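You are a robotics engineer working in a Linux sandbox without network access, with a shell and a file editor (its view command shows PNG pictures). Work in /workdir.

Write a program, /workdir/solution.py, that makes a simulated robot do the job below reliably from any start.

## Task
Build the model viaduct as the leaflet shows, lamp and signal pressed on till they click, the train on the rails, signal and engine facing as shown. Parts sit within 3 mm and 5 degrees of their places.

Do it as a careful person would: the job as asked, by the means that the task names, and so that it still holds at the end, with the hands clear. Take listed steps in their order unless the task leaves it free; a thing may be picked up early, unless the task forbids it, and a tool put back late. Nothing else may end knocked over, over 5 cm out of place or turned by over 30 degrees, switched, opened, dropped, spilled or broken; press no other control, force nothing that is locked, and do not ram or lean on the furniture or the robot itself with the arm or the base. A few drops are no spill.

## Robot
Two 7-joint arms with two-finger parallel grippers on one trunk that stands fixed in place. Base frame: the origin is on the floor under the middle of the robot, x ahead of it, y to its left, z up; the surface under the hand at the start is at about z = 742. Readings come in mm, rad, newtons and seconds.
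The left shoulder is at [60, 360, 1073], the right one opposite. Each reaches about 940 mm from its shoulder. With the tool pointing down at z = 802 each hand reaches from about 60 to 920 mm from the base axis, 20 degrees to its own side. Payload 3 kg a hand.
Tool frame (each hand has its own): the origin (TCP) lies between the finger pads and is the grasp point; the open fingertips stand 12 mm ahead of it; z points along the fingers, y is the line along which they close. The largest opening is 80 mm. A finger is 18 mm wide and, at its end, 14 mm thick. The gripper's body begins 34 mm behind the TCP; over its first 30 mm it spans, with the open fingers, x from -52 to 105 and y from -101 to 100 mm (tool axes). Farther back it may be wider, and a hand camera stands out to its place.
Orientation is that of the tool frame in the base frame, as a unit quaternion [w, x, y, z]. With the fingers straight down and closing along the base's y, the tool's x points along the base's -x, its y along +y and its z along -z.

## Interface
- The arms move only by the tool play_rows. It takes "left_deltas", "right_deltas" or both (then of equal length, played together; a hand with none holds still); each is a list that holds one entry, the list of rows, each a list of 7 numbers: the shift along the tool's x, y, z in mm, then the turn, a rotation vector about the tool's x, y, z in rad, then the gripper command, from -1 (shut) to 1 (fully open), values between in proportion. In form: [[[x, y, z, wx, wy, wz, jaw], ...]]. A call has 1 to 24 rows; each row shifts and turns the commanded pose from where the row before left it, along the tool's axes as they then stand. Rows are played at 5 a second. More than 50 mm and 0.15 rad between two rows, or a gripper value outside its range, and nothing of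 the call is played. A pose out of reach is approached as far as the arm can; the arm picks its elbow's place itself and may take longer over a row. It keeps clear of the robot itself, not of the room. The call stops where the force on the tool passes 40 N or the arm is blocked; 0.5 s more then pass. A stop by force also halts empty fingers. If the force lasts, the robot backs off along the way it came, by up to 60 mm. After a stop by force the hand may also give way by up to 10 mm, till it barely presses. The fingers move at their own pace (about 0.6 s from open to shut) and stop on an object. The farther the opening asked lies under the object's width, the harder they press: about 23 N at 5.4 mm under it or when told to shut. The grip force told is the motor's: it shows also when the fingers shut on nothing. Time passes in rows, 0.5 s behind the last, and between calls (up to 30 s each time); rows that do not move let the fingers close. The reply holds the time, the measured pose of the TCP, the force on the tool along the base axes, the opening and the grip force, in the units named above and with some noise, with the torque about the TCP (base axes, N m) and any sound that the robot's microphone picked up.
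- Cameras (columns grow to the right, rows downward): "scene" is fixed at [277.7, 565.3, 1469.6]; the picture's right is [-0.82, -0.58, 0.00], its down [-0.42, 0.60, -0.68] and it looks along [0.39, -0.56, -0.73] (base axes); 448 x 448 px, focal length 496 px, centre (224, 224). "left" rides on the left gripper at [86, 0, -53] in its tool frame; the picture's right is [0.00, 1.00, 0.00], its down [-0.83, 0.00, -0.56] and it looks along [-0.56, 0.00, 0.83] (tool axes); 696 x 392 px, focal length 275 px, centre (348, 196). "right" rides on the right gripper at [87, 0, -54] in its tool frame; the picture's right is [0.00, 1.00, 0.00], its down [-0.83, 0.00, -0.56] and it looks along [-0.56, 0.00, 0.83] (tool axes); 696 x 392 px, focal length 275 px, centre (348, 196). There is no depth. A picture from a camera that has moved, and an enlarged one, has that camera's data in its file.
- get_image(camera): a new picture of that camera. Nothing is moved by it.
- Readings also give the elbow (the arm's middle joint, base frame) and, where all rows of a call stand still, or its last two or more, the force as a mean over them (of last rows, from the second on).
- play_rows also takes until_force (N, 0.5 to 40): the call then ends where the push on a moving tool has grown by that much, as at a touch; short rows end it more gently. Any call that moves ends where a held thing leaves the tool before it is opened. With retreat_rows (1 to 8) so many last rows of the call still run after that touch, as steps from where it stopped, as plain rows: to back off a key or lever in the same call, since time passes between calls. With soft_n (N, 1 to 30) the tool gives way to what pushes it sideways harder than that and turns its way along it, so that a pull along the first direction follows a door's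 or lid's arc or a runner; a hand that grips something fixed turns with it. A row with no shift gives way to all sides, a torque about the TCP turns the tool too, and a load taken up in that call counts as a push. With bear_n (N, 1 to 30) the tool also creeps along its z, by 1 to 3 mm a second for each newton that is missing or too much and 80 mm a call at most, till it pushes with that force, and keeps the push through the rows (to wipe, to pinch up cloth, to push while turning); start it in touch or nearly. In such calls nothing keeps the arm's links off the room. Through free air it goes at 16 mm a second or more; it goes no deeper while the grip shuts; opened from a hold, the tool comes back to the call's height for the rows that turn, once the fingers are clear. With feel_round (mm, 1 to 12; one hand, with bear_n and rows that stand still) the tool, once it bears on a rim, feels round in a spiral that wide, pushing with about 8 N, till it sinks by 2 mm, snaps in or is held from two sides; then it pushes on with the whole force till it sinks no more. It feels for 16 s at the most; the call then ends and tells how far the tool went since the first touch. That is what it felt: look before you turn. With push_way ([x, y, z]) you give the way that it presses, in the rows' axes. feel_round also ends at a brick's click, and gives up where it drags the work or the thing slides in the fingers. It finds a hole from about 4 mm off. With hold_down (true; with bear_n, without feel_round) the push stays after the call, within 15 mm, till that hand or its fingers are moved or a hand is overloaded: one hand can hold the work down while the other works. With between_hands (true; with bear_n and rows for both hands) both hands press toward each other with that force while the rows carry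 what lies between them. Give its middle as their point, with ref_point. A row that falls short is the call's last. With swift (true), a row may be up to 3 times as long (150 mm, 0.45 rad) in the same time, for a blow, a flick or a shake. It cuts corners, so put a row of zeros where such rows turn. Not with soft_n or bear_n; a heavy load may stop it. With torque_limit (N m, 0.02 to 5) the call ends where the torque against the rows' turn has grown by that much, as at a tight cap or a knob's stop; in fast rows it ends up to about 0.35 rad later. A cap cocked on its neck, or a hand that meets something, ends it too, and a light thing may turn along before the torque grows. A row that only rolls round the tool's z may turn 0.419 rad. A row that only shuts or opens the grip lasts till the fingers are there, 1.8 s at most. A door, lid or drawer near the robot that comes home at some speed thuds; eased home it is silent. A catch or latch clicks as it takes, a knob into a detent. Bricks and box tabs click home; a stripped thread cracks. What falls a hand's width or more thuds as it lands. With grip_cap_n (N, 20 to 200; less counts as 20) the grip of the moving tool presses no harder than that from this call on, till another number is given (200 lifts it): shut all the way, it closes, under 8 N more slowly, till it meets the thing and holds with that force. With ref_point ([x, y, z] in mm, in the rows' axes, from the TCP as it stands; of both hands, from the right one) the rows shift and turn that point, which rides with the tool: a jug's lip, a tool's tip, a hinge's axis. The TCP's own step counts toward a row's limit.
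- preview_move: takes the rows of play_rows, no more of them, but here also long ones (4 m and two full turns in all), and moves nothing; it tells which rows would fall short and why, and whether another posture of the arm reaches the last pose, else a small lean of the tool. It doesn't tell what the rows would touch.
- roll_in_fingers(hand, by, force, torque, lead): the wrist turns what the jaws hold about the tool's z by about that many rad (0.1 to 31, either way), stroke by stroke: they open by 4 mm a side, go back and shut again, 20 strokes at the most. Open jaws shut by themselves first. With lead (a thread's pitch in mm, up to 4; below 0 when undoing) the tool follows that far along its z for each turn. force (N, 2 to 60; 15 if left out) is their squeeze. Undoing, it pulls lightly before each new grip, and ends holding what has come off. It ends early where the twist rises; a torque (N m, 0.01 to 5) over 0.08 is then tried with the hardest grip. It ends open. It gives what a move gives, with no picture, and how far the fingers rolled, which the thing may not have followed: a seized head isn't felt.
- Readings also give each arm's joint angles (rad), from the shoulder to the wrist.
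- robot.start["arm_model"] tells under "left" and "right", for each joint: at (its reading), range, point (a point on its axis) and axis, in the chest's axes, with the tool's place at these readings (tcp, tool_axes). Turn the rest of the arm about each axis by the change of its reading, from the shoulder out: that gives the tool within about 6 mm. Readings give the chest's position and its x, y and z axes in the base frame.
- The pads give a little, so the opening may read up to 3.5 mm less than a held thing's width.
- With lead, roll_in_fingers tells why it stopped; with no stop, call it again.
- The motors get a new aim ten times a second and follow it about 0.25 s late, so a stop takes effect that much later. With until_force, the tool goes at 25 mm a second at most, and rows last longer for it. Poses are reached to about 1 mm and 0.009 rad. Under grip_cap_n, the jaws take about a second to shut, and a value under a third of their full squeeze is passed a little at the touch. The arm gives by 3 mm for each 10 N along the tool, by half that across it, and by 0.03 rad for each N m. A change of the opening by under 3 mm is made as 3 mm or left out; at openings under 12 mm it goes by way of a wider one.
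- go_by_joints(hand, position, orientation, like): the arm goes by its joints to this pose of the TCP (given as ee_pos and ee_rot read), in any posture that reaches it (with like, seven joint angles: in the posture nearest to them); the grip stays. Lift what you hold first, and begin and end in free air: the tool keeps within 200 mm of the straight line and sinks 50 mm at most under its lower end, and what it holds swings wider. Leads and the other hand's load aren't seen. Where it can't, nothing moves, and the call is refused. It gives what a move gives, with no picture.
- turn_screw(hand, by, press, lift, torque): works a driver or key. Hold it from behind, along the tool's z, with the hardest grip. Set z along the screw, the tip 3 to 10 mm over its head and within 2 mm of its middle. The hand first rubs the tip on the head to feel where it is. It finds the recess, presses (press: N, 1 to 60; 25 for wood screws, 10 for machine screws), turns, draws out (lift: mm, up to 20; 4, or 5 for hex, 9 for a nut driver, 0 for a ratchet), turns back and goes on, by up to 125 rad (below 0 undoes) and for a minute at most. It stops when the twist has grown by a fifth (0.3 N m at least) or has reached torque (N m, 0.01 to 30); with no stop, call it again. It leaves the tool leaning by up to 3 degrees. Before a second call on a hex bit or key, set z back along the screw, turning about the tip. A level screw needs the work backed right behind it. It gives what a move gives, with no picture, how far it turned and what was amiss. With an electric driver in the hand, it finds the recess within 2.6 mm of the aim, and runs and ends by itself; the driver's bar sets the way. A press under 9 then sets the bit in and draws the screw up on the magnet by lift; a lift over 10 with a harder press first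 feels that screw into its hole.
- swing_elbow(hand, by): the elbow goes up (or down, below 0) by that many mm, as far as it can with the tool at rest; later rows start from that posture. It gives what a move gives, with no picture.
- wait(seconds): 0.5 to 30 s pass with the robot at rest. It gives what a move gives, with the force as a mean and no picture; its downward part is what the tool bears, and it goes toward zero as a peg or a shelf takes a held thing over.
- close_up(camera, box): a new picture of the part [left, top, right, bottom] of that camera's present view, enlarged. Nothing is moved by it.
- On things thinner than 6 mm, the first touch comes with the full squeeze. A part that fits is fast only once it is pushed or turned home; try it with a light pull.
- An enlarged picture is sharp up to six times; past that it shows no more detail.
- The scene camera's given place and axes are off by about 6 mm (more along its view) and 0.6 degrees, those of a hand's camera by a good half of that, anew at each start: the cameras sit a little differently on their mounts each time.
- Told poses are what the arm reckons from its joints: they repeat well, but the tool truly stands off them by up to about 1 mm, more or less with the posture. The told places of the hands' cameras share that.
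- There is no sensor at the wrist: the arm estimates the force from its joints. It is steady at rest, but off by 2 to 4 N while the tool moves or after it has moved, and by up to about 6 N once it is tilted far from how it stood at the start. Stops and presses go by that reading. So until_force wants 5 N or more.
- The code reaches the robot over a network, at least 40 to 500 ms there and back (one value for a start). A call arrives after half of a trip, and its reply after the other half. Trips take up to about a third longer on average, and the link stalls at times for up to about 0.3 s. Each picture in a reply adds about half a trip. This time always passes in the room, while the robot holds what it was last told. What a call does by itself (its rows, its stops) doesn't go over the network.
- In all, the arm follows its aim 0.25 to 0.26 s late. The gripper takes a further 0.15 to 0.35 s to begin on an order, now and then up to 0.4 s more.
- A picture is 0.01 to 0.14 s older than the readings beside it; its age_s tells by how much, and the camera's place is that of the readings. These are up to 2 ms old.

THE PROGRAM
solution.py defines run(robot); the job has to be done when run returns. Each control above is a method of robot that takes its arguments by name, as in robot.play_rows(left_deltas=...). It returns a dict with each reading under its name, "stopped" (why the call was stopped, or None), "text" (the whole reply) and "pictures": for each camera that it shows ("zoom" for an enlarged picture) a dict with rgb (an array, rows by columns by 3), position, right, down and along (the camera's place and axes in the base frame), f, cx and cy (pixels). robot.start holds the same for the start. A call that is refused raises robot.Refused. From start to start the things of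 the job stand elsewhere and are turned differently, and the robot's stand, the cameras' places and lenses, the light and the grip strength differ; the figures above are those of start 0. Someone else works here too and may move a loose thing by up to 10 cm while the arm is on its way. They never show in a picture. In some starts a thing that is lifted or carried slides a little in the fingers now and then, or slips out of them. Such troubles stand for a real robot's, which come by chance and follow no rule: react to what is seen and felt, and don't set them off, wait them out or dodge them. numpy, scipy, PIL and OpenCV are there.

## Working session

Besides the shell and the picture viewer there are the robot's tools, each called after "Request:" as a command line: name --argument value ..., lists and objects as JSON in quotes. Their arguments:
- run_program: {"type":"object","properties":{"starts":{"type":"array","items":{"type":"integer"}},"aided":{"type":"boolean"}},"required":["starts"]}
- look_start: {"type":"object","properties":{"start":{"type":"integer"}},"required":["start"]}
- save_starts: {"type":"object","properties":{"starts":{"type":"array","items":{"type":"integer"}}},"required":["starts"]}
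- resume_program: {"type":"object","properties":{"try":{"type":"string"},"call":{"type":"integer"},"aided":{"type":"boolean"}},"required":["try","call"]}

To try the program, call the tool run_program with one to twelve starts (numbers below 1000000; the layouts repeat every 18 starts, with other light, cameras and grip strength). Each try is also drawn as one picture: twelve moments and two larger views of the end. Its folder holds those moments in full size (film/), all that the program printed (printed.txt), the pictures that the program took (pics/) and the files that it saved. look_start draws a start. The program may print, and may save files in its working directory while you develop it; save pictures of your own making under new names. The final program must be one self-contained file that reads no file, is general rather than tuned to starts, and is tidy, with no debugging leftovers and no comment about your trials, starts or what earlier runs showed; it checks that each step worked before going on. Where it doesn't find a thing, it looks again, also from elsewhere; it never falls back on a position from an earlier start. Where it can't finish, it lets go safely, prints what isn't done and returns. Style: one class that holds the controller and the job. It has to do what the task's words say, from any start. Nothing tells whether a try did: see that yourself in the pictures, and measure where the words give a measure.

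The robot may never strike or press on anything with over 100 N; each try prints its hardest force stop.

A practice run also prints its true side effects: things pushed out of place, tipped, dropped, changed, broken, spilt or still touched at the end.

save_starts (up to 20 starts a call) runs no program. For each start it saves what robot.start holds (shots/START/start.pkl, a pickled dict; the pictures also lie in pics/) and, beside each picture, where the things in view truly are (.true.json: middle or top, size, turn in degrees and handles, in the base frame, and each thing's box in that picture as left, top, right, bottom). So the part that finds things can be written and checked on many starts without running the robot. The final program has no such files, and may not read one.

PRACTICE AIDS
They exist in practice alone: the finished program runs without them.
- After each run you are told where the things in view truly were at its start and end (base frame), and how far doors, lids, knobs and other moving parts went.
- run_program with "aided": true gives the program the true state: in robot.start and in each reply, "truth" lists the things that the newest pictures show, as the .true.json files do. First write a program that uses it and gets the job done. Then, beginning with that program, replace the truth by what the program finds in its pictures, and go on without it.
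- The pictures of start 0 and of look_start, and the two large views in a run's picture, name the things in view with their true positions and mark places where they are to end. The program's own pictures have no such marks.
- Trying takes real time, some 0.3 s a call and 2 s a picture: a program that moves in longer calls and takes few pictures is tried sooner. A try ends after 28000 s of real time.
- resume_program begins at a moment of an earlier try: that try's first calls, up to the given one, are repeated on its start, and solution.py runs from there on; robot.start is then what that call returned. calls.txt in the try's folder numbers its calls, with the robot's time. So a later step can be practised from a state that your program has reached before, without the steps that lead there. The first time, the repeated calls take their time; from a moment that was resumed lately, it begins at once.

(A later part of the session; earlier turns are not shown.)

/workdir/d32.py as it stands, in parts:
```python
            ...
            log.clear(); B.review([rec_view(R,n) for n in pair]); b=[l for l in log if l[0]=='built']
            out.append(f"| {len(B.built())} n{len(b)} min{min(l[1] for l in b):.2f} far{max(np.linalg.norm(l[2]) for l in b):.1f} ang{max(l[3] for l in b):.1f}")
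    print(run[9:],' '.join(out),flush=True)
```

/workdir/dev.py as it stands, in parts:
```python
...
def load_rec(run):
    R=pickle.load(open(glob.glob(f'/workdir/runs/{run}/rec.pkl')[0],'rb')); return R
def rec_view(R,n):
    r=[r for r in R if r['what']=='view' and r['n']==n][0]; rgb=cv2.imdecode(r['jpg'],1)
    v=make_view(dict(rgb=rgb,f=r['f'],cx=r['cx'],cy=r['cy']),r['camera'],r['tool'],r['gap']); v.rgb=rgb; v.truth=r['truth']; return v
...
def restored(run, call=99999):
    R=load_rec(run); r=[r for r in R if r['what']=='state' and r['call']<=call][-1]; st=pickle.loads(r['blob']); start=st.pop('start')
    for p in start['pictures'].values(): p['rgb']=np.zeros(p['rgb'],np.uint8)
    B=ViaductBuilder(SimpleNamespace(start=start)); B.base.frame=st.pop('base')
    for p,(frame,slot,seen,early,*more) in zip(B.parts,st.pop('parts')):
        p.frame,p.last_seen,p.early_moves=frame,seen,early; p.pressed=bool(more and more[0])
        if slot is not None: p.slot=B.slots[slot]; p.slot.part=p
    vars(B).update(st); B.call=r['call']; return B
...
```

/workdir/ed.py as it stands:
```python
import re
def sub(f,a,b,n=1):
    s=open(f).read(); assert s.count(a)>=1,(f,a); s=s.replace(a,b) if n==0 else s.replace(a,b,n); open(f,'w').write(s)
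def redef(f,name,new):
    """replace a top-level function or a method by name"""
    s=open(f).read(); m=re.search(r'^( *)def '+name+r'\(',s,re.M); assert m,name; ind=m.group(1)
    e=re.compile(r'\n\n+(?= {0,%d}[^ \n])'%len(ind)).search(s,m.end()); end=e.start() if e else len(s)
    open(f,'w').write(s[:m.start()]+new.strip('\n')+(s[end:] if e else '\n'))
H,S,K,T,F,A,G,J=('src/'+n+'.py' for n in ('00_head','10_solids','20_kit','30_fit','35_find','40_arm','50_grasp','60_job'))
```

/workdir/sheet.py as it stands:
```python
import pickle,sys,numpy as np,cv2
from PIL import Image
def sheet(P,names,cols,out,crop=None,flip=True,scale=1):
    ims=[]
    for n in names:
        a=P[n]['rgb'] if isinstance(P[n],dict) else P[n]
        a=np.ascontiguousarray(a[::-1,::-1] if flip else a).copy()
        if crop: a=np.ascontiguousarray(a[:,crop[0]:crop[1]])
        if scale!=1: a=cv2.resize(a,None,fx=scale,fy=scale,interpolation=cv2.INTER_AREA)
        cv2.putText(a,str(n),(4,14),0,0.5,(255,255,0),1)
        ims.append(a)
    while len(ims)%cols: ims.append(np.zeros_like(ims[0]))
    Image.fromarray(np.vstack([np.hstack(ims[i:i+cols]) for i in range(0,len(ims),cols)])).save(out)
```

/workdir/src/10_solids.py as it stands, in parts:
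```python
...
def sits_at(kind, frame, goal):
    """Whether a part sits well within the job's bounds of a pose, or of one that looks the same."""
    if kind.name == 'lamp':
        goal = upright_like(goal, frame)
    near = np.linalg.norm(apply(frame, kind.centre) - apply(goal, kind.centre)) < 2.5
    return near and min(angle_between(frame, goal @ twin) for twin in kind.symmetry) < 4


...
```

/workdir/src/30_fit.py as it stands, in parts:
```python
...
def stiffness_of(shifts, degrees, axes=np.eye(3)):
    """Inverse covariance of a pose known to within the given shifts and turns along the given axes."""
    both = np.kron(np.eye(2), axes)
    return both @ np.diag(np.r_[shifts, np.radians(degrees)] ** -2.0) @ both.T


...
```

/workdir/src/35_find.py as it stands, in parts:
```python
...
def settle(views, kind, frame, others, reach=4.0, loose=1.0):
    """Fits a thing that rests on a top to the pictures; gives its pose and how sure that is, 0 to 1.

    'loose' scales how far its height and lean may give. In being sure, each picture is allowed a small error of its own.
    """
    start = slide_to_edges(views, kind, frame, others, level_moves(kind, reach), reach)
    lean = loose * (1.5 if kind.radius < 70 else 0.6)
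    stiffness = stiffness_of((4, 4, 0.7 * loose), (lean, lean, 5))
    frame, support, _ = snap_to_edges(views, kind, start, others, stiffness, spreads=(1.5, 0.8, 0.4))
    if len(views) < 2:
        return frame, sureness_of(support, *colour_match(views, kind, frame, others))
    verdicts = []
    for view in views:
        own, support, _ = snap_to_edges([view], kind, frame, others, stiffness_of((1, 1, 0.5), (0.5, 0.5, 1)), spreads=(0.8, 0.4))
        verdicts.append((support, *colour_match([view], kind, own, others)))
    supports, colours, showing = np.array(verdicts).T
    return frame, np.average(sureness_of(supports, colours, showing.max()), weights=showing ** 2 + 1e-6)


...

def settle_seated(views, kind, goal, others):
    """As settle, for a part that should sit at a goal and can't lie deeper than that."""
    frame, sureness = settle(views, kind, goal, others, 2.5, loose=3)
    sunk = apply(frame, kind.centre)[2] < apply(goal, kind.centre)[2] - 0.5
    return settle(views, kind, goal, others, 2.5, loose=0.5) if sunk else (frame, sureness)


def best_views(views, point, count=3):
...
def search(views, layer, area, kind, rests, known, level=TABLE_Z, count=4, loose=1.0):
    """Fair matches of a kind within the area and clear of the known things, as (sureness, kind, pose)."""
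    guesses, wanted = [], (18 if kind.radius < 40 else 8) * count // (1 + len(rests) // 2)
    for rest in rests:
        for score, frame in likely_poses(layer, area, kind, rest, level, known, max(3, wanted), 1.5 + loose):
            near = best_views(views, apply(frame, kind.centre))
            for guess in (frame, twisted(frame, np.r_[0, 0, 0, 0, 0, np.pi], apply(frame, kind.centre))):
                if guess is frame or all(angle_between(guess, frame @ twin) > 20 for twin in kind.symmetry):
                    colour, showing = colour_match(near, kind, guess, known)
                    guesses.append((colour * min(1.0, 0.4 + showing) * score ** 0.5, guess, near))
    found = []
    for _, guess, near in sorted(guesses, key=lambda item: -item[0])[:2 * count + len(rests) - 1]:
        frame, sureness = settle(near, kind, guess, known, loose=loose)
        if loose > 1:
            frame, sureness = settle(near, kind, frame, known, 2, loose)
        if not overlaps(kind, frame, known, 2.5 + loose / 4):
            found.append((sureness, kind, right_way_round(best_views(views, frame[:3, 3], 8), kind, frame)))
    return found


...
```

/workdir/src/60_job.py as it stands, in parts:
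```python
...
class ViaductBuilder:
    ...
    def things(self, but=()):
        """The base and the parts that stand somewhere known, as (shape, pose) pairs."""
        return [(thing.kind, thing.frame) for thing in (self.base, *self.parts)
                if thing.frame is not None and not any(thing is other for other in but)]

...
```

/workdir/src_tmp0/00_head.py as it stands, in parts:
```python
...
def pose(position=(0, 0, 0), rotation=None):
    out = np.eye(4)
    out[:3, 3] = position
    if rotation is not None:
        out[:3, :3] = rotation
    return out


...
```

```bash
cd /workdir && export OMP_NUM_THREADS=1 OPENBLAS_NUM_THREADS=1 && cat > p48.py <<'EOF'
from ed import *
sub(F,"stiffness = stiffness_of((4, 4, 0.7 * loose), (lean, lean, 5))","stiffness = stiffness_of((reach, reach, 0.7 * loose), (lean, lean, 1.25 * reach))")
redef(F,'settle_seated','''
def settle_seated(views, kind, goal, others):
    """As settle, for a part that should sit at a goal: it is taken to be elsewhere only if that fits clearly better."""
    free = settle(views, kind, goal, others, 3, loose=3)
    tied = free if sits_at(kind, free[0], goal) else settle(views, kind, goal, others, 0.8)
    return tied if tied[1] > 0.75 * free[1] else free
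''')
sub(F,"settle(near, kind, frame, known, 2, loose)","settle(near, kind, frame, known, 3, loose)")
EOF
python p48.py; sed -i 's/            out.append(f"| {len/            if b: out.append(f"| {len/' d32.py; (python d32.py 019_start{23,27,28,30,33,34} 021_start{38,39} > o1.txt 2>&1 &) ; python d32.py 021_start{42,43,44,47,49,50,53} 2>&1 | tail -12; sleep 15; tail -12 o1.txt; cat > d33.py <<'EOF'
from dev import *
import collections
# how often a part is taken as seated at a goal that is wrong by 4.5 mm
acc=collections.defaultdict(lambda:np.zeros(7)); 
for run in sys.argv[1:]:
    R=load_rec(run); V={r['n']:r for r in R if r['what']=='view'}
    for r in R:
        if r['what']=='built' and r['sure']>.5:
            B=restored(run,V[r['n']]['call']-1); k=B.kit[r['name']]; v=rec_view(R,r['n']); others=[t for t in B.things() if np.linalg.norm(t[1][:3,3]-r['frame'][:3,3])>3]
            res=[]
            for d in (X,-X,Y,-Y,-Z,-1.5*Z):
                G=r['frame']@pose(4.5*d); T,s=settle_seated([v],k,G,others); res.append(s>.32 and sits_at(k,T,G))
            acc[k.name]+=np.r_[1,res]
print({k:v.astype(int).tolist() for k,v in acc.items()})
EOF
python d33.py 021_start{42,43,49,38}
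```

```text
42 | 16 n5 min0.58 far1.3 ang4.2 | 16 n6 min0.42 far0.9 ang4.4
43 v85para False 0.88(0.89) [-3.4  0.2 -0.6] | 16 n6 min0.47 far1.4 ang4.1 | 16 n6 min0.51 far0.9 ang1.7
44 
47 v26abut False 0.21(0.19) [-0.3 -2.   0.3] v97wago True 0.36(0.33) [-0.  -0.7 -1.4]
49 | 16 n6 min0.45 far1.2 ang5.1 | 16 n6 min0.54 far0.9 ang2.3
50 | 16 n5 min0.49 far1.9 ang3.6 | 16 n6 min0.36 far1.7 ang4.4
53 v64para True 0.93(0.94) [-0.2 -2.4 -0.8] v93engi False 0.30(0.29) [ 1.3 -0.6 -0.1]
23 | 16 n6 min0.55 far1.4 ang1.9 | 16 n6 min0.47 far1.2 ang2.1
27 | 16 n5 min0.45 far2.1 ang5.0 | 16 n6 min0.37 far2.3 ang3.5
28 | 16 n5 min0.53 far1.7 ang5.4
30 | 16 n6 min0.51 far2.0 ang3.9 | 16 n6 min0.41 far1.8 ang3.7
33 | 16 n6 min0.40 far2.1 ang6.4 | 16 n6 min0.42 far1.0 ang2.1
34 | 16 n6 min0.47 far2.2 ang4.1 | 16 n6 min0.45 far1.2 ang3.2
38 | 16 n6 min0.51 far2.1 ang4.3 | 16 n6 min0.52 far1.9 ang2.1
{'abutment': [8, 0, 0, 8, 7, 1, 6], 'pier': [8, 5, 6, 7, 8, 6, 1], 'hut': [4, 4, 3, 1, 2, 4, 4], 'arch': [12, 0, 2, 0, 0, 2, 2], 'deck': [4, 3, 1, 0, 0, 0, 2], 'track': [4, 4, 3, 1, 2, 4, 4], 'parapet': [9, 8, 6, 1, 4, 8, 8], 'lamp': [4, 0, 0, 0, 0, 2, 0], 'signal': [4, 0, 2, 0, 1, 2, 2], 'wagon': [4, 3, 4, 3, 4, 3, 3], 'engine': [4, 0, 0, 0, 0, 0, 0]}
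```

```bash
cd /workdir; ls; wc -l src/*.py; cat ed.py; cat build.py
```

```text
build.py
cal.pkl
d1.py
d10.py
d11.py
d12.py
d13.py
d14.py
d15.py
d16.py
d17.py
d18.py
d19.py
d2.py
d20.py
d21.py
d22.py
d23.py
d24.py
d25.py
d26.py
d27.py
d28.py
d29.py
d3.py
d30.py
d31.py
d32.py
d33.py
d4.py
d5.py
d6.py
d7.py
d8.py
d9.py
debug.py
dev.py
dims.py
e1.py
ed.py
lg.sh
lib0.py
mkset.py
mkset2.py
o1.txt
o2.txt
p40.py
p41.py
p42.py
p43.py
p44.py
p45.py
p46.py
p47.py
p48.py
pics
pp.py
probe_head.py
runs
sheet.py
shots
showfit.py
sim.py
sm.sh
solution.py
src
src_013
src_015
src_018
src_019
src_021
src_tmp0
start0
t_col.py
t_col2.py
t_det.py
t_dims.py
t_false.py
t_far.py
t_feat.py
t_feat2.py
t_hut.py
t_ik.py
t_leaf.py
t_load.py
t_miss.py
t_plan.py
t_refit.py
t_score.py
t_score2.py
t_score3.py
t_surv.py
t_surv2.py
t_why.py
tab.py
v
vw.py
zf.py
zoomfit.py
    85 src/00_head.py
   195 src/10_solids.py
   190 src/20_kit.py
   171 src/30_fit.py
   370 src/35_find.py
    55 src/40_arm.py
   336 src/50_grasp.py
   919 src/60_job.py
  2321 total
import re
def sub(f,a,b,n=1):
    s=open(f).read(); assert s.count(a)>=1,(f,a); s=s.replace(a,b) if n==0 else s.replace(a,b,n); open(f,'w').write(s)
def redef(f,name,new):
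    """replace a top-level function or a method by name"""
    s=open(f).read(); m=re.search(r'^( *)def '+name+r'\(',s,re.M); assert m,name; ind=m.group(1)
    e=re.compile(r'\n\n+(?= {0,%d}[^ \n])'%len(ind)).search(s,m.end()); end=e.start() if e else len(s)
    open(f,'w').write(s[:m.start()]+new.strip('\n')+(s[end:] if e else '\n'))
H,S,K,T,F,A,G,J=('src/'+n+'.py' for n in ('00_head','10_solids','20_kit','30_fit','35_find','40_arm','50_grasp','60_job'))
import glob,sys,re
parts=[open(f).read().rstrip('\n') for f in sorted(glob.glob('/workdir/src/*.py'))]
s='\n\n\n'.join(parts)+'\n'
if 'final' in sys.argv: s=''.join(l for l in s.splitlines(True) if not l.rstrip().endswith('#D'))
else: s+='\n\n'+open('/workdir/debug.py').read()
if 'resume' in sys.argv:
    import pickle,zlib,base64
    R=pickle.load(open(glob.glob(f'/workdir/runs/{sys.argv[2]}/rec.pkl')[0],'rb')); r=[r for r in R if r['what']=='state' and r['call']<=int(sys.argv[3])][-1]
    s=s.replace('_STATE = None',f"_STATE = ({r['call']}, {base64.b64encode(zlib.compress(r['blob']))!r})"); print('resume at call',r['call'])
if 'survey' in sys.argv: s+='\nViaductBuilder.build = lambda self: note_state(self)\n'
compile(s,'solution.py','exec'); open('/workdir/solution.py','w').write(s); print(len(s.splitlines()),'lines')
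```

```bash
cd /workdir; cat src/60_job.py | sed -n 1,420p
```

```text
# ---------------------------------------------------------------- the controller and the job

HANDS = ('left', 'right')
SIDE = {'left': 1, 'right': -1}
BENCH = (300, -620, 1040, 620)
SURE = 0.4
REGRASP_COST = 9.0
PLAY = np.repeat([1.5, 0.01], 3)
FELL_SHORT = 'the arm fell short'


def other_hand(hand):
    return HANDS[1 - HANDS.index(hand)]


class ViaductBuilder:
    """Finds the kit's parts and builds them in. A step that goes amiss raises RuntimeError and is tried anew."""

    def __init__(self, robot):
        self.robot = robot
        self.reading = start = robot.start
        self.kit = make_kit()
        chest = pose(start['chest position'], np.array(start['chest axes']).T)
        self.arms = {hand: make_arm(start['arm_model'][hand], chest) for hand in HANDS}
        self.aim = {hand: self.tool(hand) for hand in HANDS}
        self.opening = dict.fromkeys(HANDS, 80.0)
        self.mount = {hand: inverse(self.tool(hand)) @ told_camera(start['pictures'][hand]) for hand in HANDS}
        self.mount_error = {hand: pose() for hand in HANDS}
        self.parked = dict.fromkeys(HANDS, False)
        self.load = {}
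        self.phantoms = []
        self.hints = []
        self.mishaps = Counter()
        self.random = np.random.default_rng(0)
        self.clicked = False
        self.mat = None
        self.fixtures = np.zeros((0, 3))
        self.base = SimpleNamespace(kind=self.kit['base'], frame=None, slot=None)
        self.parts = [SimpleNamespace(kind=self.kit[name], frame=None, slot=None, last_seen=None, early_moves=0, pressed=False) for name, _, _ in STEPS]
        self.slots = [SimpleNamespace(number=number, kind=self.kit[name], place=pose(at, turn(Z, heading)), part=None)
                      for number, (name, at, heading) in enumerate(STEPS)]

    # ------------------------------------------------------------ what stands where

    def things(self, but=()):
        """The base and the parts that stand somewhere known, as (shape, pose) pairs."""
        return [(thing.kind, thing.frame) for thing in (self.base, *self.parts)
                if thing.frame is not None and not any(thing is other for other in but)]

    def cloud(self, but=()):
        return np.vstack([self.fixtures, *(apply(frame, kind.skin) for kind, frame in self.things(but))])

    def built(self):
        return [slot for slot in self.slots if slot.part]

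    def loose(self, kind=None):
        return [part for part in self.parts if not part.slot and part.frame is not None and (kind is None or part.kind is kind)]

    def lost(self):
        return [part for part in self.parts if part.frame is None and all(part is not load.part for load in self.load.values())]

    def on_model(self, point):
        return (np.abs(apply(inverse(self.base.frame), point)) < (*self.base.kind.high[:2], 160)).all()

    def lose(self, part):
        """Notes that a part is not where it was thought to be."""
        self.unseat(part)
        part.last_seen, part.frame = apply(part.frame, part.kind.centre), None

    def doubt(self, part):
        """As lose, for a part that may never have been where it was thought to be."""
        self.lose(part)
        self.phantoms.append((part.kind, part.last_seen))

    def enter(self, part, slot):
        slot.part, part.slot, part.frame = part, slot, self.base.frame @ slot.place

    def unseat(self, part):
        if part.slot:
            part.slot.part = part.slot = None

    def move_model(self, frame):
        self.base.frame = frame
        for slot in self.built():
            slot.part.frame = frame @ slot.place

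    # ------------------------------------------------------------ moving

    def tool(self, hand):
        w, x, y, z = self.reading[hand + '_ee_rot']
        return pose(self.reading[hand + '_ee_pos'], Rotation.from_quat([x, y, z, w]).as_matrix())

    def gap(self, hand):
        return self.reading[hand + '_finger_gap']

    def deltas(self, hand, way):
        """The robot's argument for the rows that lead from each pose of a way to the next."""
        jaw = self.opening[hand] / 40 - 1
        return {hand + '_deltas': [[[*twist_between(pose(), inverse(a) @ b).tolist(), jaw] for a, b in zip(way, way[1:])]]}

    def gets_through(self, hand, poses):
        """Whether the arm, from the posture that it has, can follow the poses."""
        way = [self.aim[hand], *poses[::-1 - len(poses) // 24][::-1]]
        with suppress(self.robot.Refused):
            return 'every row is in reach' in self.robot.preview_move(**self.deltas(hand, way))['text']
        return False

    def play(self, hand, poses, **options):
        """Moves the tool through the poses, a row each; gives the reason if it was stopped on the way."""
        self.parked[hand] = False
        for first in range(0, len(poses), 24):
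            way = [self.aim[hand], *poses[first:first + 24]]
            self.reading = self.robot.play_rows(**self.deltas(hand, way), **options)
            stopped, tool = self.reading['stopped'], self.tool(hand)
            self.clicked |= 'snap' in self.reading['text']
            self.aim[hand] = aim = nearest_on_way(way, tool) if stopped else way[-1]
            note_play(self, hand, way[1:], options) #D
            miss = twist_between(aim, tool)
            if not options and np.linalg.norm(self.reading[hand + '_force']) < 6:
                self.aim[hand] = twisted(aim, miss - miss.clip(-PLAY, PLAY) * np.repeat([0.6, 1], 3), aim[:3, 3])
            if not stopped and (np.abs(miss) > 5 * PLAY).any():
                stopped = FELL_SHORT
            self.check_load(hand)
            if stopped:
                return stopped
        return None

    def check_load(self, hand):
        load = self.load.get(hand)
        if load and (self.gap(hand) < max(1.0, load.width - 12) or 'left the tool' in (self.reading['stopped'] or '')):
            del self.load[hand]
            load.part.frame = self.tool(hand) @ load.offset
            self.lose(load.part)
            raise RuntimeError(f'the {load.part.kind.name} slipped out of the fingers')

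    def move(self, hand, *targets):
        """Goes slowly and straight through a few poses near to things; any touch is a mishap."""
        stops = [self.aim[hand], *targets]
        stopped = self.play(hand, [tool for a, b in zip(stops, stops[1:]) for tool in line(a, b, 8)], until_force=10)
        if stopped:
            raise RuntimeError('the hand met something')

    def rise(self, hand, height):
        self.play(hand, line(self.aim[hand], shifted(self.aim[hand], height * Z), 10))

    def back_off(self, hand):
        """Slides the open fingers off whatever is between them."""
        self.play(hand, line(self.aim[hand], shifted(self.aim[hand], 45 * way_off(self.aim[hand])), 10))

    def feel_toward(self, hand, target, force, step, slack=np.inf):
        """Goes straight toward a pose till the push grows by the force; tells whether it got within 'slack' mm of its height.

        The force reading wanders, so a stop short of that counts only if it happens again.
        """
        for _ in range(2):
            self.play(hand, line(self.aim[hand], target, step), until_force=force)
            if self.tool(hand)[2, 3] - target[2, 3] < slack:
                return True
        return False

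    def set_jaws(self, hand, opening):
        """Opens or shuts the fingers; an order that they don't follow is given again with another width."""
        before = self.gap(hand)
        for change in (0, 4, 0, 8, 0):
            self.opening[hand] = opening + (change if opening < 70 else -change)
            self.play(hand, [self.aim[hand]])
            if abs(self.gap(hand) - opening) < max(3.2, abs(before - opening) - 2):
                self.opening[hand] *= opening > 0
                return
        raise RuntimeError('the fingers do not follow')

    def way_to(self, hand, target, room=0.3):
        """Poses that lead to a target from above it, where the hand and its load have to keep 'room' mm from all else."""
        arm, start, load, other = self.arms[hand], self.aim[hand], self.load.get(hand), other_hand(hand)
        opening = round(max(self.gap(hand), self.opening[hand]))
        carried = [(HAND_BODY, pose()), (fingers(opening), pose())] + ([(load.part.kind, load.offset)] if load else [])
        cloud = np.vstack([self.cloud(), apply(self.aim[other], self.laden_skin(other))]) if other in self.load else self.cloud()
        if not keeps_clear(carried, [shifted(target, rise * Z) for rise in range(0, 100, 12)], cloud, room):
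            return None
        far = np.linalg.norm(target[:2, 3] - start[:2, 3]) > 80
        if load and far:
            way = low_way(arm, start, target, self.laden_skin(hand), cloud, self.mat, 12 + 0.12 * load.part.kind.radius)
            if followable(arm, [start, *way]):
                return way
        over = partial(way_over, arm, carried=carried, cloud=cloud, floor=110 * (far and not load), step=25 if load else 45)
        way = over(start, target)
        if way is None and solve_arm(arm, [target])[1][0] > 0:
            midway = pose((520, 200 * SIDE[hand], 960), turn(Y, 180))
            legs = [over(start, midway), over(midway, target)]
            way = None if None in legs else legs[0] + legs[1]
        return way

    def laden_skin(self, hand):
        load = self.load[hand]
        return np.vstack([hand_skin(load.opening), apply(load.offset, load.part.kind.skin)])

    def go(self, hand, target):
        """Goes to a pose over whatever is in the way, with the other hand out of the way."""
        self.park(other_hand(hand))
        self.travel(hand, target)

    def travel(self, hand, target):
        """Goes to a pose; where the arm's posture won't allow that, it is straightened first."""
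        stopped, way = FELL_SHORT, self.way_to(hand, target)
        if way and (self.wound_up(hand) < 0.9 or hand in self.load and self.gets_through(hand, way)):
            stopped = self.play(hand, way)
        if stopped == FELL_SHORT:
            self.straighten(hand)
            way = self.way_to(hand, target)
            stopped = self.play(hand, way) if way else 'there is no clear way for the hand'
        if stopped:
            raise RuntimeError(stopped)

    def wound_up(self, hand):
        """How far (rad) the shoulder is turned from the elbow-up posture that all planning reckons with."""
        angles, room, _ = solve_arm(self.arms[hand], [self.aim[hand]])
        return abs(angles[0, 0] - self.reading[hand + '_joint angles'][0]) if room[0] > 0.02 else np.pi

    def straighten(self, hand, target=None):
        """Takes the arm, high over the bench, by its joints into the elbow-up posture."""
        goals = [pose((x, y * SIDE[hand], 1040), turn(Y, 180)) for x, y in ((540, 250), (480, 80), (600, 380), (440, 300))]
        self.rise(hand, max(0, 1030 - self.aim[hand][2, 3]))
        for _ in range(3):
            for goal in goals if target is None else [target, *goals]:
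                x, y, z, w = Rotation.from_matrix(goal[:3, :3]).as_quat().tolist()
                like = solve_arm(self.arms[hand], [goal])[0][0].tolist()
                with suppress(self.robot.Refused):
                    self.reading = self.robot.go_by_joints(hand=hand, position=goal[:3, 3].tolist(), orientation=[w, x, y, z], like=like)
                    note('straighten', hand, self.reading['stopped']) #D
                    self.aim[hand] = self.tool(hand)
                    return self.check_load(hand)
            self.play(hand, line(self.aim[hand], part_way(self.aim[hand], goals[0], 0.5), 25))
        raise RuntimeError('the arm cannot be straightened')

    def park(self, hand):
        if not self.parked[hand]:
            target = pose((380, 480 * SIDE[hand], 1060), turn(Y, 180))
            self.travel(hand, target)
            if self.wound_up(hand) > 0.45:
                self.straighten(hand, target)
            self.parked[hand] = True

    # ------------------------------------------------------------ looking

    def look(self, hand, points=None, zoom=1.0):
        """A picture from a hand's camera: its middle enlarged by the zoom, or enlarged to just show the points."""
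        full = self.robot.start['pictures'][hand]
        size = np.array(full['rgb'].shape[1::-1], float)
        middle = size / 2
        if points is not None:
            camera = self.tool(hand) @ self.mount[hand] @ self.mount_error[hand]
            pixels = project(SimpleNamespace(camera=camera, f=full['f'], centre=middle), points)[0].clip(0, size)
            zoom = np.clip(min(size / (np.ptp(pixels, axis=0) + 50)), 1, 3.5)
            middle = ((pixels.min(0) + pixels.max(0)) / 2).clip(size / 2 / zoom, size - size / 2 / zoom)
        if zoom > 1.1:
            frame = np.r_[middle - size / 2 / zoom, middle + size / 2 / zoom].clip(0, np.r_[size, size])
            picture = self.robot.close_up(camera=hand, box=frame.tolist())['pictures']['zoom']
        else:
            picture = self.robot.get_image(camera=hand)['pictures'][hand]
        camera = told_camera(picture)
        held = self.load.get(hand)
        gap = held.width if held else self.gap(hand)
        view = make_view(picture, camera @ self.mount_error[hand], camera @ inverse(self.mount[hand]), gap)
        note_view(self, hand, view, picture, gap) #D
        return view

    def views_from(self, hand, spots, zoom):
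        """Pictures from those of the spots (point, heading, slant, distance) that the hand can get to, or nearly."""
        self.park(other_hand(hand))
        views = []
        for point, heading, slant, distance in spots:
            targets = (looking_at(point, heading + swing, slant, distance, self.mount[hand]) for swing in (0, 30, -30, 60, -60))
            target = next((target for target in targets if self.way_to(hand, target, 15)), None)
            if target is not None:
                self.travel(hand, target)
                views.append(self.look(hand, zoom=zoom))
        return views

    def find_bench(self):
        """Finds the mat and, roughly, the base."""
        for hand, x, y in (('left', 680, 0), ('right', 720, 0), ('left', 620, 120), ('right', 620, -120)):
            views = self.views_from(hand, [((x, y, TABLE_Z), 0, 18, 440)], 1)
            layer = cache(partial(plan_layer, views, BENCH))
            found = search(views, layer, BENCH, self.base.kind, self.base.kind.rests[:1], [], count=2)
            sureness, _, frame = max(found, key=lambda item: item[0], default=(0, None, None))
            note('bench', sureness, frame) #D
            if sureness > 0.2:
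                self.base.frame = frame
                self.mat = find_mat(layer, BENCH)
                self.fixtures = find_leaflets(layer, BENCH, self.mat)
                return
        raise RuntimeError('the base is nowhere to be seen')

    def sweep(self, hand, swing=0):
        """Pictures from above of the hand's half of the mat, in a near and a far row."""
        near, right, far, left = self.mat
        ys = (right + left) / 2 + SIDE[hand] * np.array([0.04, 0.25, 0.46]) * (left - right)
        spots = [((near + 55, y, TABLE_Z), swing, 14, 400) for y in ys]
        spots += [((far - 70, y, TABLE_Z), swing + 180, 5, 420) for y in ys[::-1]]
        return self.views_from(hand, spots, 1.7)

    def calibrate_camera(self, hand):
        """Learns from looks at the base how the hand's camera sits on its mount; gives the slanted and the upright ones."""
        for swing in (0, 20, -20):
            spots = [(self.base.frame[:3, 3], SIDE[hand] * heading + swing, slant, distance)
                     for heading, slant, distance in ((0, 34, 330), (-70, 34, 300), (-20, 15, 280), (50, 45, 290))]
            slanted, above = self.views_from(hand, spots, 1.6), self.sweep(hand, swing)
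            error, frame, misfit = calibrate(slanted + above, self.base.kind, self.base.frame, (14, 7, 3))
            note('calibrate', hand, len(slanted), len(above), error[:3, 3], misfit, frame) #D
            if misfit < 1.6:
                self.mount_error[hand] = error
                for view in slanted + above:
                    view.camera = view.camera @ error
                self.base.frame = right_way_round(slanted, self.base.kind, frame)
                return slanted, above
            self.find_bench()
        raise RuntimeError('the base cannot be measured')

    def survey(self):
        self.find_bench()
        slanted, above = (left + right for left, right in zip(*map(self.calibrate_camera, HANDS)))
        self.find_all(above, above + slanted)
        if self.lost():
            self.search_in(self.sweep('left', 25) + self.sweep('right', 25), BENCH)
        note_world(self) #D

    def find_all(self, above, views):
        layer = cache(partial(plan_layer, above, BENCH))
        self.mat = find_mat(layer, BENCH)
        leaflets = find_leaflets(layer, BENCH, self.mat)
        area = self.mat + (-110, -50, 50, 50)
        layer = cache(partial(plan_layer, above, area))
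        self.find_lost(views, layer, area, usual=True)
        self.find_lost(views, layer, area)
        self.fixtures = np.vstack([leaflets, find_strangers(above, self.things(), self.mat)])

    def find_lost(self, views, layer, area, usual=False, level=TABLE_Z):
        """Searches the pictures for parts never seen, lying in their usual way, or for all lost parts, lying in any.

        Matches that are too poor to rely on are kept as hints.
        """
        for large in (True, False):
            lost = [part for part in self.lost() if (part.kind.name in ('deck', 'arch', 'track')) == large
                    and (part.last_seen is None or not usual)]
            found = []
            for name in sorted({part.kind.name for part in lost}):
                kind = self.kit[name]
                rests = [rest for rest in kind.rests if not usual or (rest[2, 2] > 0.9) != (name in POSTS)]
                found += search(views, layer, area, kind, rests, self.things(), level, 2 + sum(part.kind is kind for part in lost))
            found = [(sureness - 0.07 * self.times_fooled(kind, frame), kind, frame) for sureness, kind, frame in found]
            for sureness, kind, frame in sorted(found, key=lambda item: -item[0]):
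                part = next((part for part in lost if part.kind is kind and part.frame is None), None)
                if part and not overlaps(kind, frame, self.things()):
                    if sureness > SURE - 0.02 + 0.12 * (kind.radius > 70) + 0.14 * (not usual):
                        part.frame = settle_lengthwise(best_views(views, frame[:3, 3], 4), kind, frame, self.things())[0]
                        note('found', kind.name, sureness, part.frame) #D
                    else:
                        self.hints.append((sureness, kind, frame))

    def times_fooled(self, kind, frame):
        """How often a part of this kind was expected at this place and wasn't there."""
        middle = apply(frame, kind.centre)
        return sum(other is kind and np.linalg.norm(middle - spot) < 0.6 * kind.radius for other, spot in self.phantoms)

    def seen_seated(self, views, part, slot, goal):
        """Whether the pictures show a part in a slot, going by the slot's pose as thought or as they show it."""
        frame, sureness = settle_seated(views, part.kind, goal, self.things([part]))
        note_fit('built', views[0], part.kind, frame, sureness, goal) #D
        return sureness > SURE - 0.08 and (sits_at(part.kind, frame, goal) or sits_at(part.kind, frame, self.measure_model(views, slot)))

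    def review(self, views):
        """Checks the model and all parts against the pictures, as far as they show them."""
        near = best_views(views, self.base.frame[:3, 3], 4)
        if colour_match(near, self.base.kind, self.base.frame, self.things([self.base]))[1] > 0.25:
            self.measure_model(near, self.slots[0])
        for part in self.parts:
            if part.frame is not None and not (part.slot and self.bears_others(part.slot)):
                near = best_views(views, apply(part.frame, part.kind.centre))
                if colour_match(near, part.kind, part.frame, self.things([part]))[1] > 0.55:
                    self.review_part(near, part)

    def review_part(self, views, part):
        for slot in self.slots:
            if slot.kind is part.kind and (slot.part is None or slot.part is part):
                goal = nearest_twin(part.kind, self.base.frame @ slot.place, part.frame)
                if farthest_apart(part.kind, part.frame, goal) < 9 and self.seen_seated(views, part, slot, goal):
                    part.frame = self.base.frame @ slot.place
                    return
        self.unseat(part)
        part.frame, sureness = settle(views, part.kind, part.frame, self.things([part]))
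        note('review', part.kind.name, sureness, part.frame) #D
        if sureness < SURE - 0.08 + 0.25 * (height_over_table(part.kind, part.frame) > 5):
            self.lose(part)

    def bears_others(self, slot):
        """Whether other built parts keep the slot's part from being lifted out."""
        above = [apply(other.place, other.kind.skin) for other in self.built() if other.place[2, 3] > slot.place[2, 3]]
        return any(gap_between(slot.kind, shifted(slot.place, 3 * Z), cloud, 0) < -1 for cloud in above)

    def look_around(self, spot, swing):
        """Reviews the surroundings of a spot and searches them for lost parts."""
        point = np.r_[spot[:2], TABLE_Z]
        spots = [(point, heading + swing, slant, 360) for heading, slant in ((0, 22), (90, 12), (180, 10))]
        views = self.views_from('left' if point[1] > 0 else 'right', spots, 1.5)
        self.search_in(views, (*(point[:2] - 190), *(point[:2] + 190)), swing)

    def search_in(self, views, area, swing=0):
        """Reviews what the pictures show, searches them for lost parts, and takes a closer look at the best hints."""
        self.review(views)
        self.hints = []
        layer = cache(partial(plan_layer, views, area))
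        self.find_lost(views, layer, area, usual=True)
        for height in [0, self.base.kind.high[2]] + [slot.place[2, 3] + slot.kind.high[2] for slot in self.built() if slot.number in (5, 9)]:
            self.find_lost(views, layer, area, level=TABLE_Z + height)
        for part in self.lost():
            hints = sorted((hint for hint in self.hints if hint[1] is part.kind and hint[0] > 0.08), key=lambda hint: -hint[0])
            tried = []
            for _, kind, frame in hints:
                spot = apply(frame, kind.centre)
                fresh = all(np.linalg.norm(spot[:2] - other[:2]) > 20 + kind.radius / 2 for other in tried)
```

```bash
cd /workdir; cat src/60_job.py | sed -n 420,920p | cut -c1-220 | head -260
```

```text
                fresh = all(np.linalg.norm(spot[:2] - other[:2]) > 20 + kind.radius / 2 for other in tried)
                if part.frame is None and len(tried) < 2 and fresh and not overlaps(kind, frame, self.things()):
                    tried.append(spot)
                    self.look_closely(part, spot, swing)

    def look_closely(self, part, spot, swing):
        """Looks for a lost part at a spot from close by: in its slot, or lying or leaning on whatever is there."""
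        kind = part.kind
        spots = [(spot, heading + swing, slant, 170 + kind.radius) for heading, slant in ((0, 25), (70, 20), (-70, 20), (180, 8))]
        views = self.views_from('left' if spot[1] > 0 else 'right', spots, 1.4)
        for slot in self.slots if views else ():
            goal = self.base.frame @ slot.place
            if slot.kind is kind and not slot.part and np.linalg.norm(apply(goal, kind.centre) - spot) < 25:
                if self.seen_seated(views, part, slot, goal):
                    part.frame = goal
                    return
        sureness, part.frame = search_closely(views, kind, spot, self.things())
        note('closely', kind.name, spot, len(views), sureness, part.frame) #D
        if sureness < SURE - 0.08:
            self.phantoms.append((kind, spot))
            part.frame = None

    def look_for_lost(self, swing):
        """Looks for each lost part where it was last seen, and if need be all over the bench."""
        for part in self.lost():
            if part.frame is None and part.last_seen is not None and self.on_model(part.last_seen):
                self.look_closely(part, part.last_seen, swing)
            if part.frame is None and part.last_seen is not None:
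                self.look_around(part.last_seen, swing)
        if self.lost():
            self.search_in(self.sweep('left', swing) + self.sweep('right', swing), BENCH, swing)
        if self.lost():
            raise RuntimeError(f'the {self.lost()[0].kind.name} is nowhere to be seen')

    def measure_loose(self, hand, part):
        """Takes a close look at a part that lies about; tells by how many mm it was elsewhere than thought."""
        kind, others = part.kind, self.things([part])
        view = self.look(hand, apply(part.frame, kind.corners))
        frame, sureness = settle_lengthwise([view], kind, part.frame, others, loose=3)
        note_fit('loose', view, kind, frame, sureness, part.frame) #D
        if sureness < SURE - 0.05 * min(2, self.times_fooled(kind, part.frame)):
            self.doubt(part)
            raise RuntimeError(f'the {kind.name} is not where it was')
        moved = farthest_apart(kind, frame, part.frame)
        part.frame = frame
        return moved

    def measure_load(self, hand, view):
        """Updates how the held part sits in the fingers, unless the picture hardly shows it."""
        load = self.load[hand]
        kind, thought = load.part.kind, view.tool @ load.offset
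        if colour_match([view], kind, thought, self.things())[1] < 0.1:
            return

        def worth(fit):
            frame, sureness = fit
            climb = (frame @ inverse(load.offset))[2, 3] - view.tool[2, 3]
            return sureness - min(0.28, 0.03 * farthest_apart(kind, frame, thought)) - 0.12 * max(0, climb - 1)

        fits = [fit_in_hand(view, kind, view.tool @ pose(side * Y) @ load.offset, self.things(), reach)
                for side in (0, -1, 1) for reach in (0, 2.5, 7)]
        if max(map(worth, fits)) < SURE - 0.05:
            guesses = (view.tool @ pose(slide * Z, turn(Y, swing)) @ load.offset for slide in (0, 9) for swing in range(-75, 76, 15))
            fits += [fit_in_hand(view, kind, guess, self.things(), 7) for guess in guesses]
        frame, sureness = max(fits, key=worth)
        note_fit('load', view, kind, frame, sureness, thought) #D
        if sureness < 0.4 * SURE:
            raise RuntimeError(f'the {kind.name} has shifted in the fingers')
        load.offset = inverse(view.tool) @ frame

    def measure_model(self, views, slot):
        """Updates the model's pose; gives the slot's pose as told by the parts next to it."""
        members = [(self.base.kind, pose())] + [(other.kind, other.place) for other in self.built() if other is not slot]
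        others = self.things([self.base, *(other.part for other in self.built())])
        whole = assembly(members)
        for reaches in ((4,), (12, 4), (30, 10, 4)):
            frame = self.base.frame
            for reach in reaches:
                frame = slide_to_edges(views, whole, frame, others, level_moves(whole, reach), reach)
            frame, support, _ = snap_to_edges(views, whole, frame, others, stiffness_of((3, 3, 1.5), (0.3, 0.3, 2)), spreads=(1.2, 0.6))
            if support > 0.45 + 0.05 * (len(reaches) - 1):
                break
        else:
            note_fit('model', views[-1], whole, frame, support, self.base.frame) #D
            raise RuntimeError('the model is not where it was')
        self.move_model(frame)
        near = [place[2, 3] + form.high[2] > slot.place[2, 3] - 25 for form, place in members]
        others += [(form, frame @ place) for (form, place), close in zip(members, near) if not close]
        supports = assembly([member for member, close in zip(members, near) if close])
        site, support, _ = snap_to_edges(views, supports, frame, others, stiffness_of((0.7, 0.7, 0.5), (0.3, 0.3, 0.5)), spreads=(0.6, 0.3, 0.2))
        note_fit('site', views[-1], supports, site, support, frame) #D
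        return site @ slot.place

    # ------------------------------------------------------------ planning

    def cloud_at_turn(self, slot, part):
        """What will stand about the part when the slot's turn has come."""
        earlier = [other for other in self.slots[:slot.number] if not other.part]
        used = [other for other in self.parts if not other.slot and other.kind is not slot.kind
                and any(other.kind is step.kind for step in earlier)]
        return np.vstack([self.cloud([part, *used]), *(apply(self.base.frame @ step.place, step.kind.skin) for step in earlier)])

    def free_spots(self, kind, cloud, aside=False):
        """Level spots, on the mat or before it, with much room about them, the best first: in the middle, or aside."""
        near, right, far, left = self.mat
        spots = [np.array([x, y, TABLE_Z - 2 * (x < near)]) for x in np.arange(near - 115, far - 40, 25) for y in range(-330, 331, 30)
                 if (abs(x - near) > kind.radius or kind.radius > 70) and right + 40 < y < left - 70 - kind.radius and 375 < x < 720]
        cloud = cloud[::5]

        def worth(spot):
            room = (np.linalg.norm(cloud[:, :2] - spot[:2], axis=1) - 0.9 * (cloud[:, 2] - TABLE_Z).clip(0, 80)).min()
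            return min(room, 50 + kind.radius) - (0.3 if aside else 0.12) * np.hypot(spot[0] - 500, abs(spot[1]) - 250 * aside)

        chosen = []
        for spot in sorted(spots, key=worth, reverse=True):
            if all(np.linalg.norm(spot - other) > (50 if kind.name in POSTS else 90) for other in chosen):
                chosen.append(spot)
        return chosen[:14 if kind.name in POSTS else 6]

    def costs_at(self, kind, frame, grasps, cloud, seating=False):
        return grasp_costs(list(self.arms.values()), kind, frame, grasps, cloud, seating)

    def take_costs(self, part, grasps, cloud):
        return self.costs_at(part.kind, part.frame, [SimpleNamespace(frame=grasp.taking, opening=grasp.opening) for grasp in grasps], cloud)

    def options(self, part, slot, grasps):
        """What each hand and grasp costs for taking the part, and for seating it either way round in the slot."""
        kind, later = part.kind, self.cloud_at_turn(slot, part)
        twins = kind.symmetry if kind.name != 'lamp' else [pose()]
        unfit = [seating_cost(kind, grasp) for grasp in grasps]
        seat = [1.5 * self.costs_at(kind, self.base.frame @ slot.place @ twin, grasps, later, True) + unfit for twin in twins]
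        return SimpleNamespace(part=part, slot=slot, grasps=grasps, twins=twins, seat=np.array(seat), later=later,
                               take=self.take_costs(part, grasps, self.cloud([part])))

    def makeshift_grasps(self, part, slot):
        options = self.options(part, slot, part.kind.pinches())
        return best_for_each_move(part.kind, options.grasps, np.vstack([options.take, *options.seat]))

    def plan(self, options, spot=None, early=False):
        """The best next move of a part toward its slot, by way of the spot if need be; an early move ends at the spot."""
        part, twins, leave = options.part, options.twins, options.seat.copy()
        unrest = 2 * max(0, self.mishaps[options.slot.number] - 1)
        own = [grasp.cost for grasp in options.grasps] + unrest * self.random.random(len(options.grasps))
        ends = [self.base.frame @ options.slot.place @ twin for twin in twins]
        if spot is not None:
            cloud = np.vstack([self.cloud([part]), options.later]) if early else self.cloud([part])
            stages = stages_at(spot, part.kind, part.frame, cloud)
            between = np.reshape([self.costs_at(part.kind, stage, options.grasps, cloud) for stage in stages], (-1, *options.take.shape))
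            for _ in range(4):
                onward = (between + own + leave.min(0)).min((1, 2), keepdims=True)
                leave = np.concatenate([options.seat, between + REGRASP_COST + (onward.clip(0, 99) if early else onward)])
            ends += stages
        leave[:early * len(twins)] = np.inf
        total = leave + options.take + own
        end, hand, grasp = np.unravel_index(total.argmin(), total.shape)
        return SimpleNamespace(cost=total.min(), part=part, slot=options.slot, early=early, hand=HANDS[hand], meeting=None,
                               grasp=options.grasps[grasp], end=ends[end], twin=twins[end] if end < len(twins) else None)

    def best_plan(self, parts, slot, early=False):
        """The cheapest next move of any of the parts toward the slot, with usual grasps if they will do; or None."""
        cheapest = partial(min, key=lambda plan: plan.cost)
        post = slot.kind.name in POSTS
        best, enough = SimpleNamespace(cost=np.inf), REGRASP_COST * (3.5 if post else 2.2)
        for makeshift in (False, True)[:1 if post else 2]:
            choices = [self.options(part, slot, grasps_of(part.kind, part.frame) + (self.makeshift_grasps(part, slot) if makeshift else []))
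                       for part in parts]
            choices = [options for options in choices if np.isfinite(options.take.min())]
            best = cheapest([best, *(self.plan(options, early=early) for options in choices)])
            for options in choices if best.cost > REGRASP_COST + 5 else ():
                for spot in self.free_spots(slot.kind, np.vstack([self.cloud([options.part]), options.later]), early and not post):
                    best = cheapest(best, self.plan(options, spot, early))
                    if best.cost < enough:
                        return best
            if best.cost < enough:
                break
        return best if np.isfinite(best.cost) else cheapest(filter(None, map(self.plan_hand_over, parts, repeat(slot))), default=None)

    def plan_hand_over(self, part, slot):
        """A move in which a part that can't be turned upright on the table is passed from one hand to the other."""
        kind, cloud = part.kind, self.cloud([part])
        if part.frame[2, 2] > 0.8 or kind.radius < 70:
            return None
        grasps = kind.pinches()
        own = np.array([grasp.cost for grasp in grasps])
        take = self.costs_at(kind, part.frame, grasps, cloud) + own
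        takers = varied(grasps, posture_costs(kind, pose(TABLE_Z * Z), grasps) + own)
        pairs = [(cost + more - 4 * first.frame[:3, 2] @ second.frame[:3, 2], giver, first, second)
                 for giver in (0, 1) for cost, first in varied(grasps, take[giver]) for more, second in takers
                 if np.linalg.norm(first.frame[:3, 3] - second.frame[:3, 3]) > 60]
        pairs = (pair for pair in sorted(pairs, key=lambda pair: pair[0]) if hands_apart(*pair[2:], 20))
        stages = [stage for spot in self.free_spots(kind, cloud) for stage in stages_at(spot, kind, part.frame, cloud) if stage[2, 2] > 0.9]
        for cost, giver, first, second in islice(pairs, 40):
            meeting = meeting_pose(self.arms.values(), kind, (first, second)[::1 - 2 * giver], cloud)
            leave = [self.costs_at(kind, stage, [second], cloud)[1 - giver, 0] for stage in stages] if meeting is not None else []
            if np.isfinite(min(leave, default=np.inf)):
                return SimpleNamespace(cost=cost, part=part, slot=slot, early=False, hand=HANDS[giver], grasp=first,
                                       meeting=meeting, second=second, end=stages[np.argmin(leave)], twin=None)
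        return None

    def cheapest_take(self, part, cloud):
        grasps = grasps_of(part.kind, part.frame)
        return (self.take_costs(part, grasps, cloud) + [grasp.cost for grasp in grasps]).min()

    def last_slot_for(self, part):
        return [slot for slot in self.slots if slot.kind is part.kind and not slot.part][-1]

    def next_move(self, slot):
        """First any part that the growing model would shut in, else the slot's own part, else one that lies in its way."""
        for part in self.loose():
            own = self.last_slot_for(part)
            if own.kind is not slot.kind and part.early_moves < 3 and np.linalg.norm(part.frame[:2, 3] - self.base.frame[:2, 3]) < 330:
                later = self.cheapest_take(part, self.cloud_at_turn(own, part))
                if later > 6 and self.cheapest_take(part, self.cloud([part])) < later - 2:
                    plan = self.best_plan([part], own, early=True)
                    if plan:
                        return plan
        parts, goal = self.loose(slot.kind), self.base.frame @ slot.place
        for part in self.loose():
            if gap_between(slot.kind, goal, apply(part.frame, part.kind.skin), 3) < 3:
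                plan = self.best_plan([part], slot if part.kind is slot.kind else self.last_slot_for(part), part.kind is not slot.kind)
                if plan:
                    return plan
                self.doubt(part)
                raise RuntimeError(f'the {part.kind.name} is in the way')
        plan = self.best_plan(parts, slot)
        neighbours = sorted((np.linalg.norm(other.frame[:2, 3] - spot) - other.kind.radius, i) for part in parts
                            for spot in (part.frame[:2, 3], (480, 0)) for i, other in enumerate(self.loose()) if other is not part)
        for distance, i in neighbours:
            if plan is None and distance < 130 and self.loose()[i].early_moves < 3:
                plan = self.best_plan([self.loose()[i]], self.last_slot_for(self.loose()[i]), early=True)
        if plan is None:
            for part in parts:
                self.doubt(part)
            raise RuntimeError(f'there is no way to take the {slot.kind.name} to its place')
        return plan

    # ------------------------------------------------------------ handling

    def take(self, plan):
        """Goes over the part, looks again, and grips it; gives the plan as it then stands."""
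        part = plan.part
        for _ in range(4):
            note_plan(plan) #D
            hand, grasp = plan.hand, plan.grasp
            if abs(self.opening[hand] - grasp.opening) > 1:
                self.set_jaws(hand, grasp.opening)
            self.go(hand, shifted(part.frame @ grasp.taking, 50 * way_off(part.frame @ grasp.taking)))
            if self.measure_loose(hand, part) < 5:
                break
            plan = self.best_plan([part], plan.slot, plan.early)
            if plan is None:
                raise RuntimeError(f'the {part.kind.name} cannot be taken where it now lies')
        else:
            raise RuntimeError(f'the {part.kind.name} does not keep still')
        target = part.frame @ grasp.taking
        self.move(hand, shifted(target, 35 * way_off(target)))
        if not self.feel_toward(hand, target, 7, 5, slack=2):
            raise RuntimeError(f'the fingers met something on their way to the {part.kind.name}')
        self.load[hand] = self.grip(hand, part, grasp, target)
        part.frame = None
```

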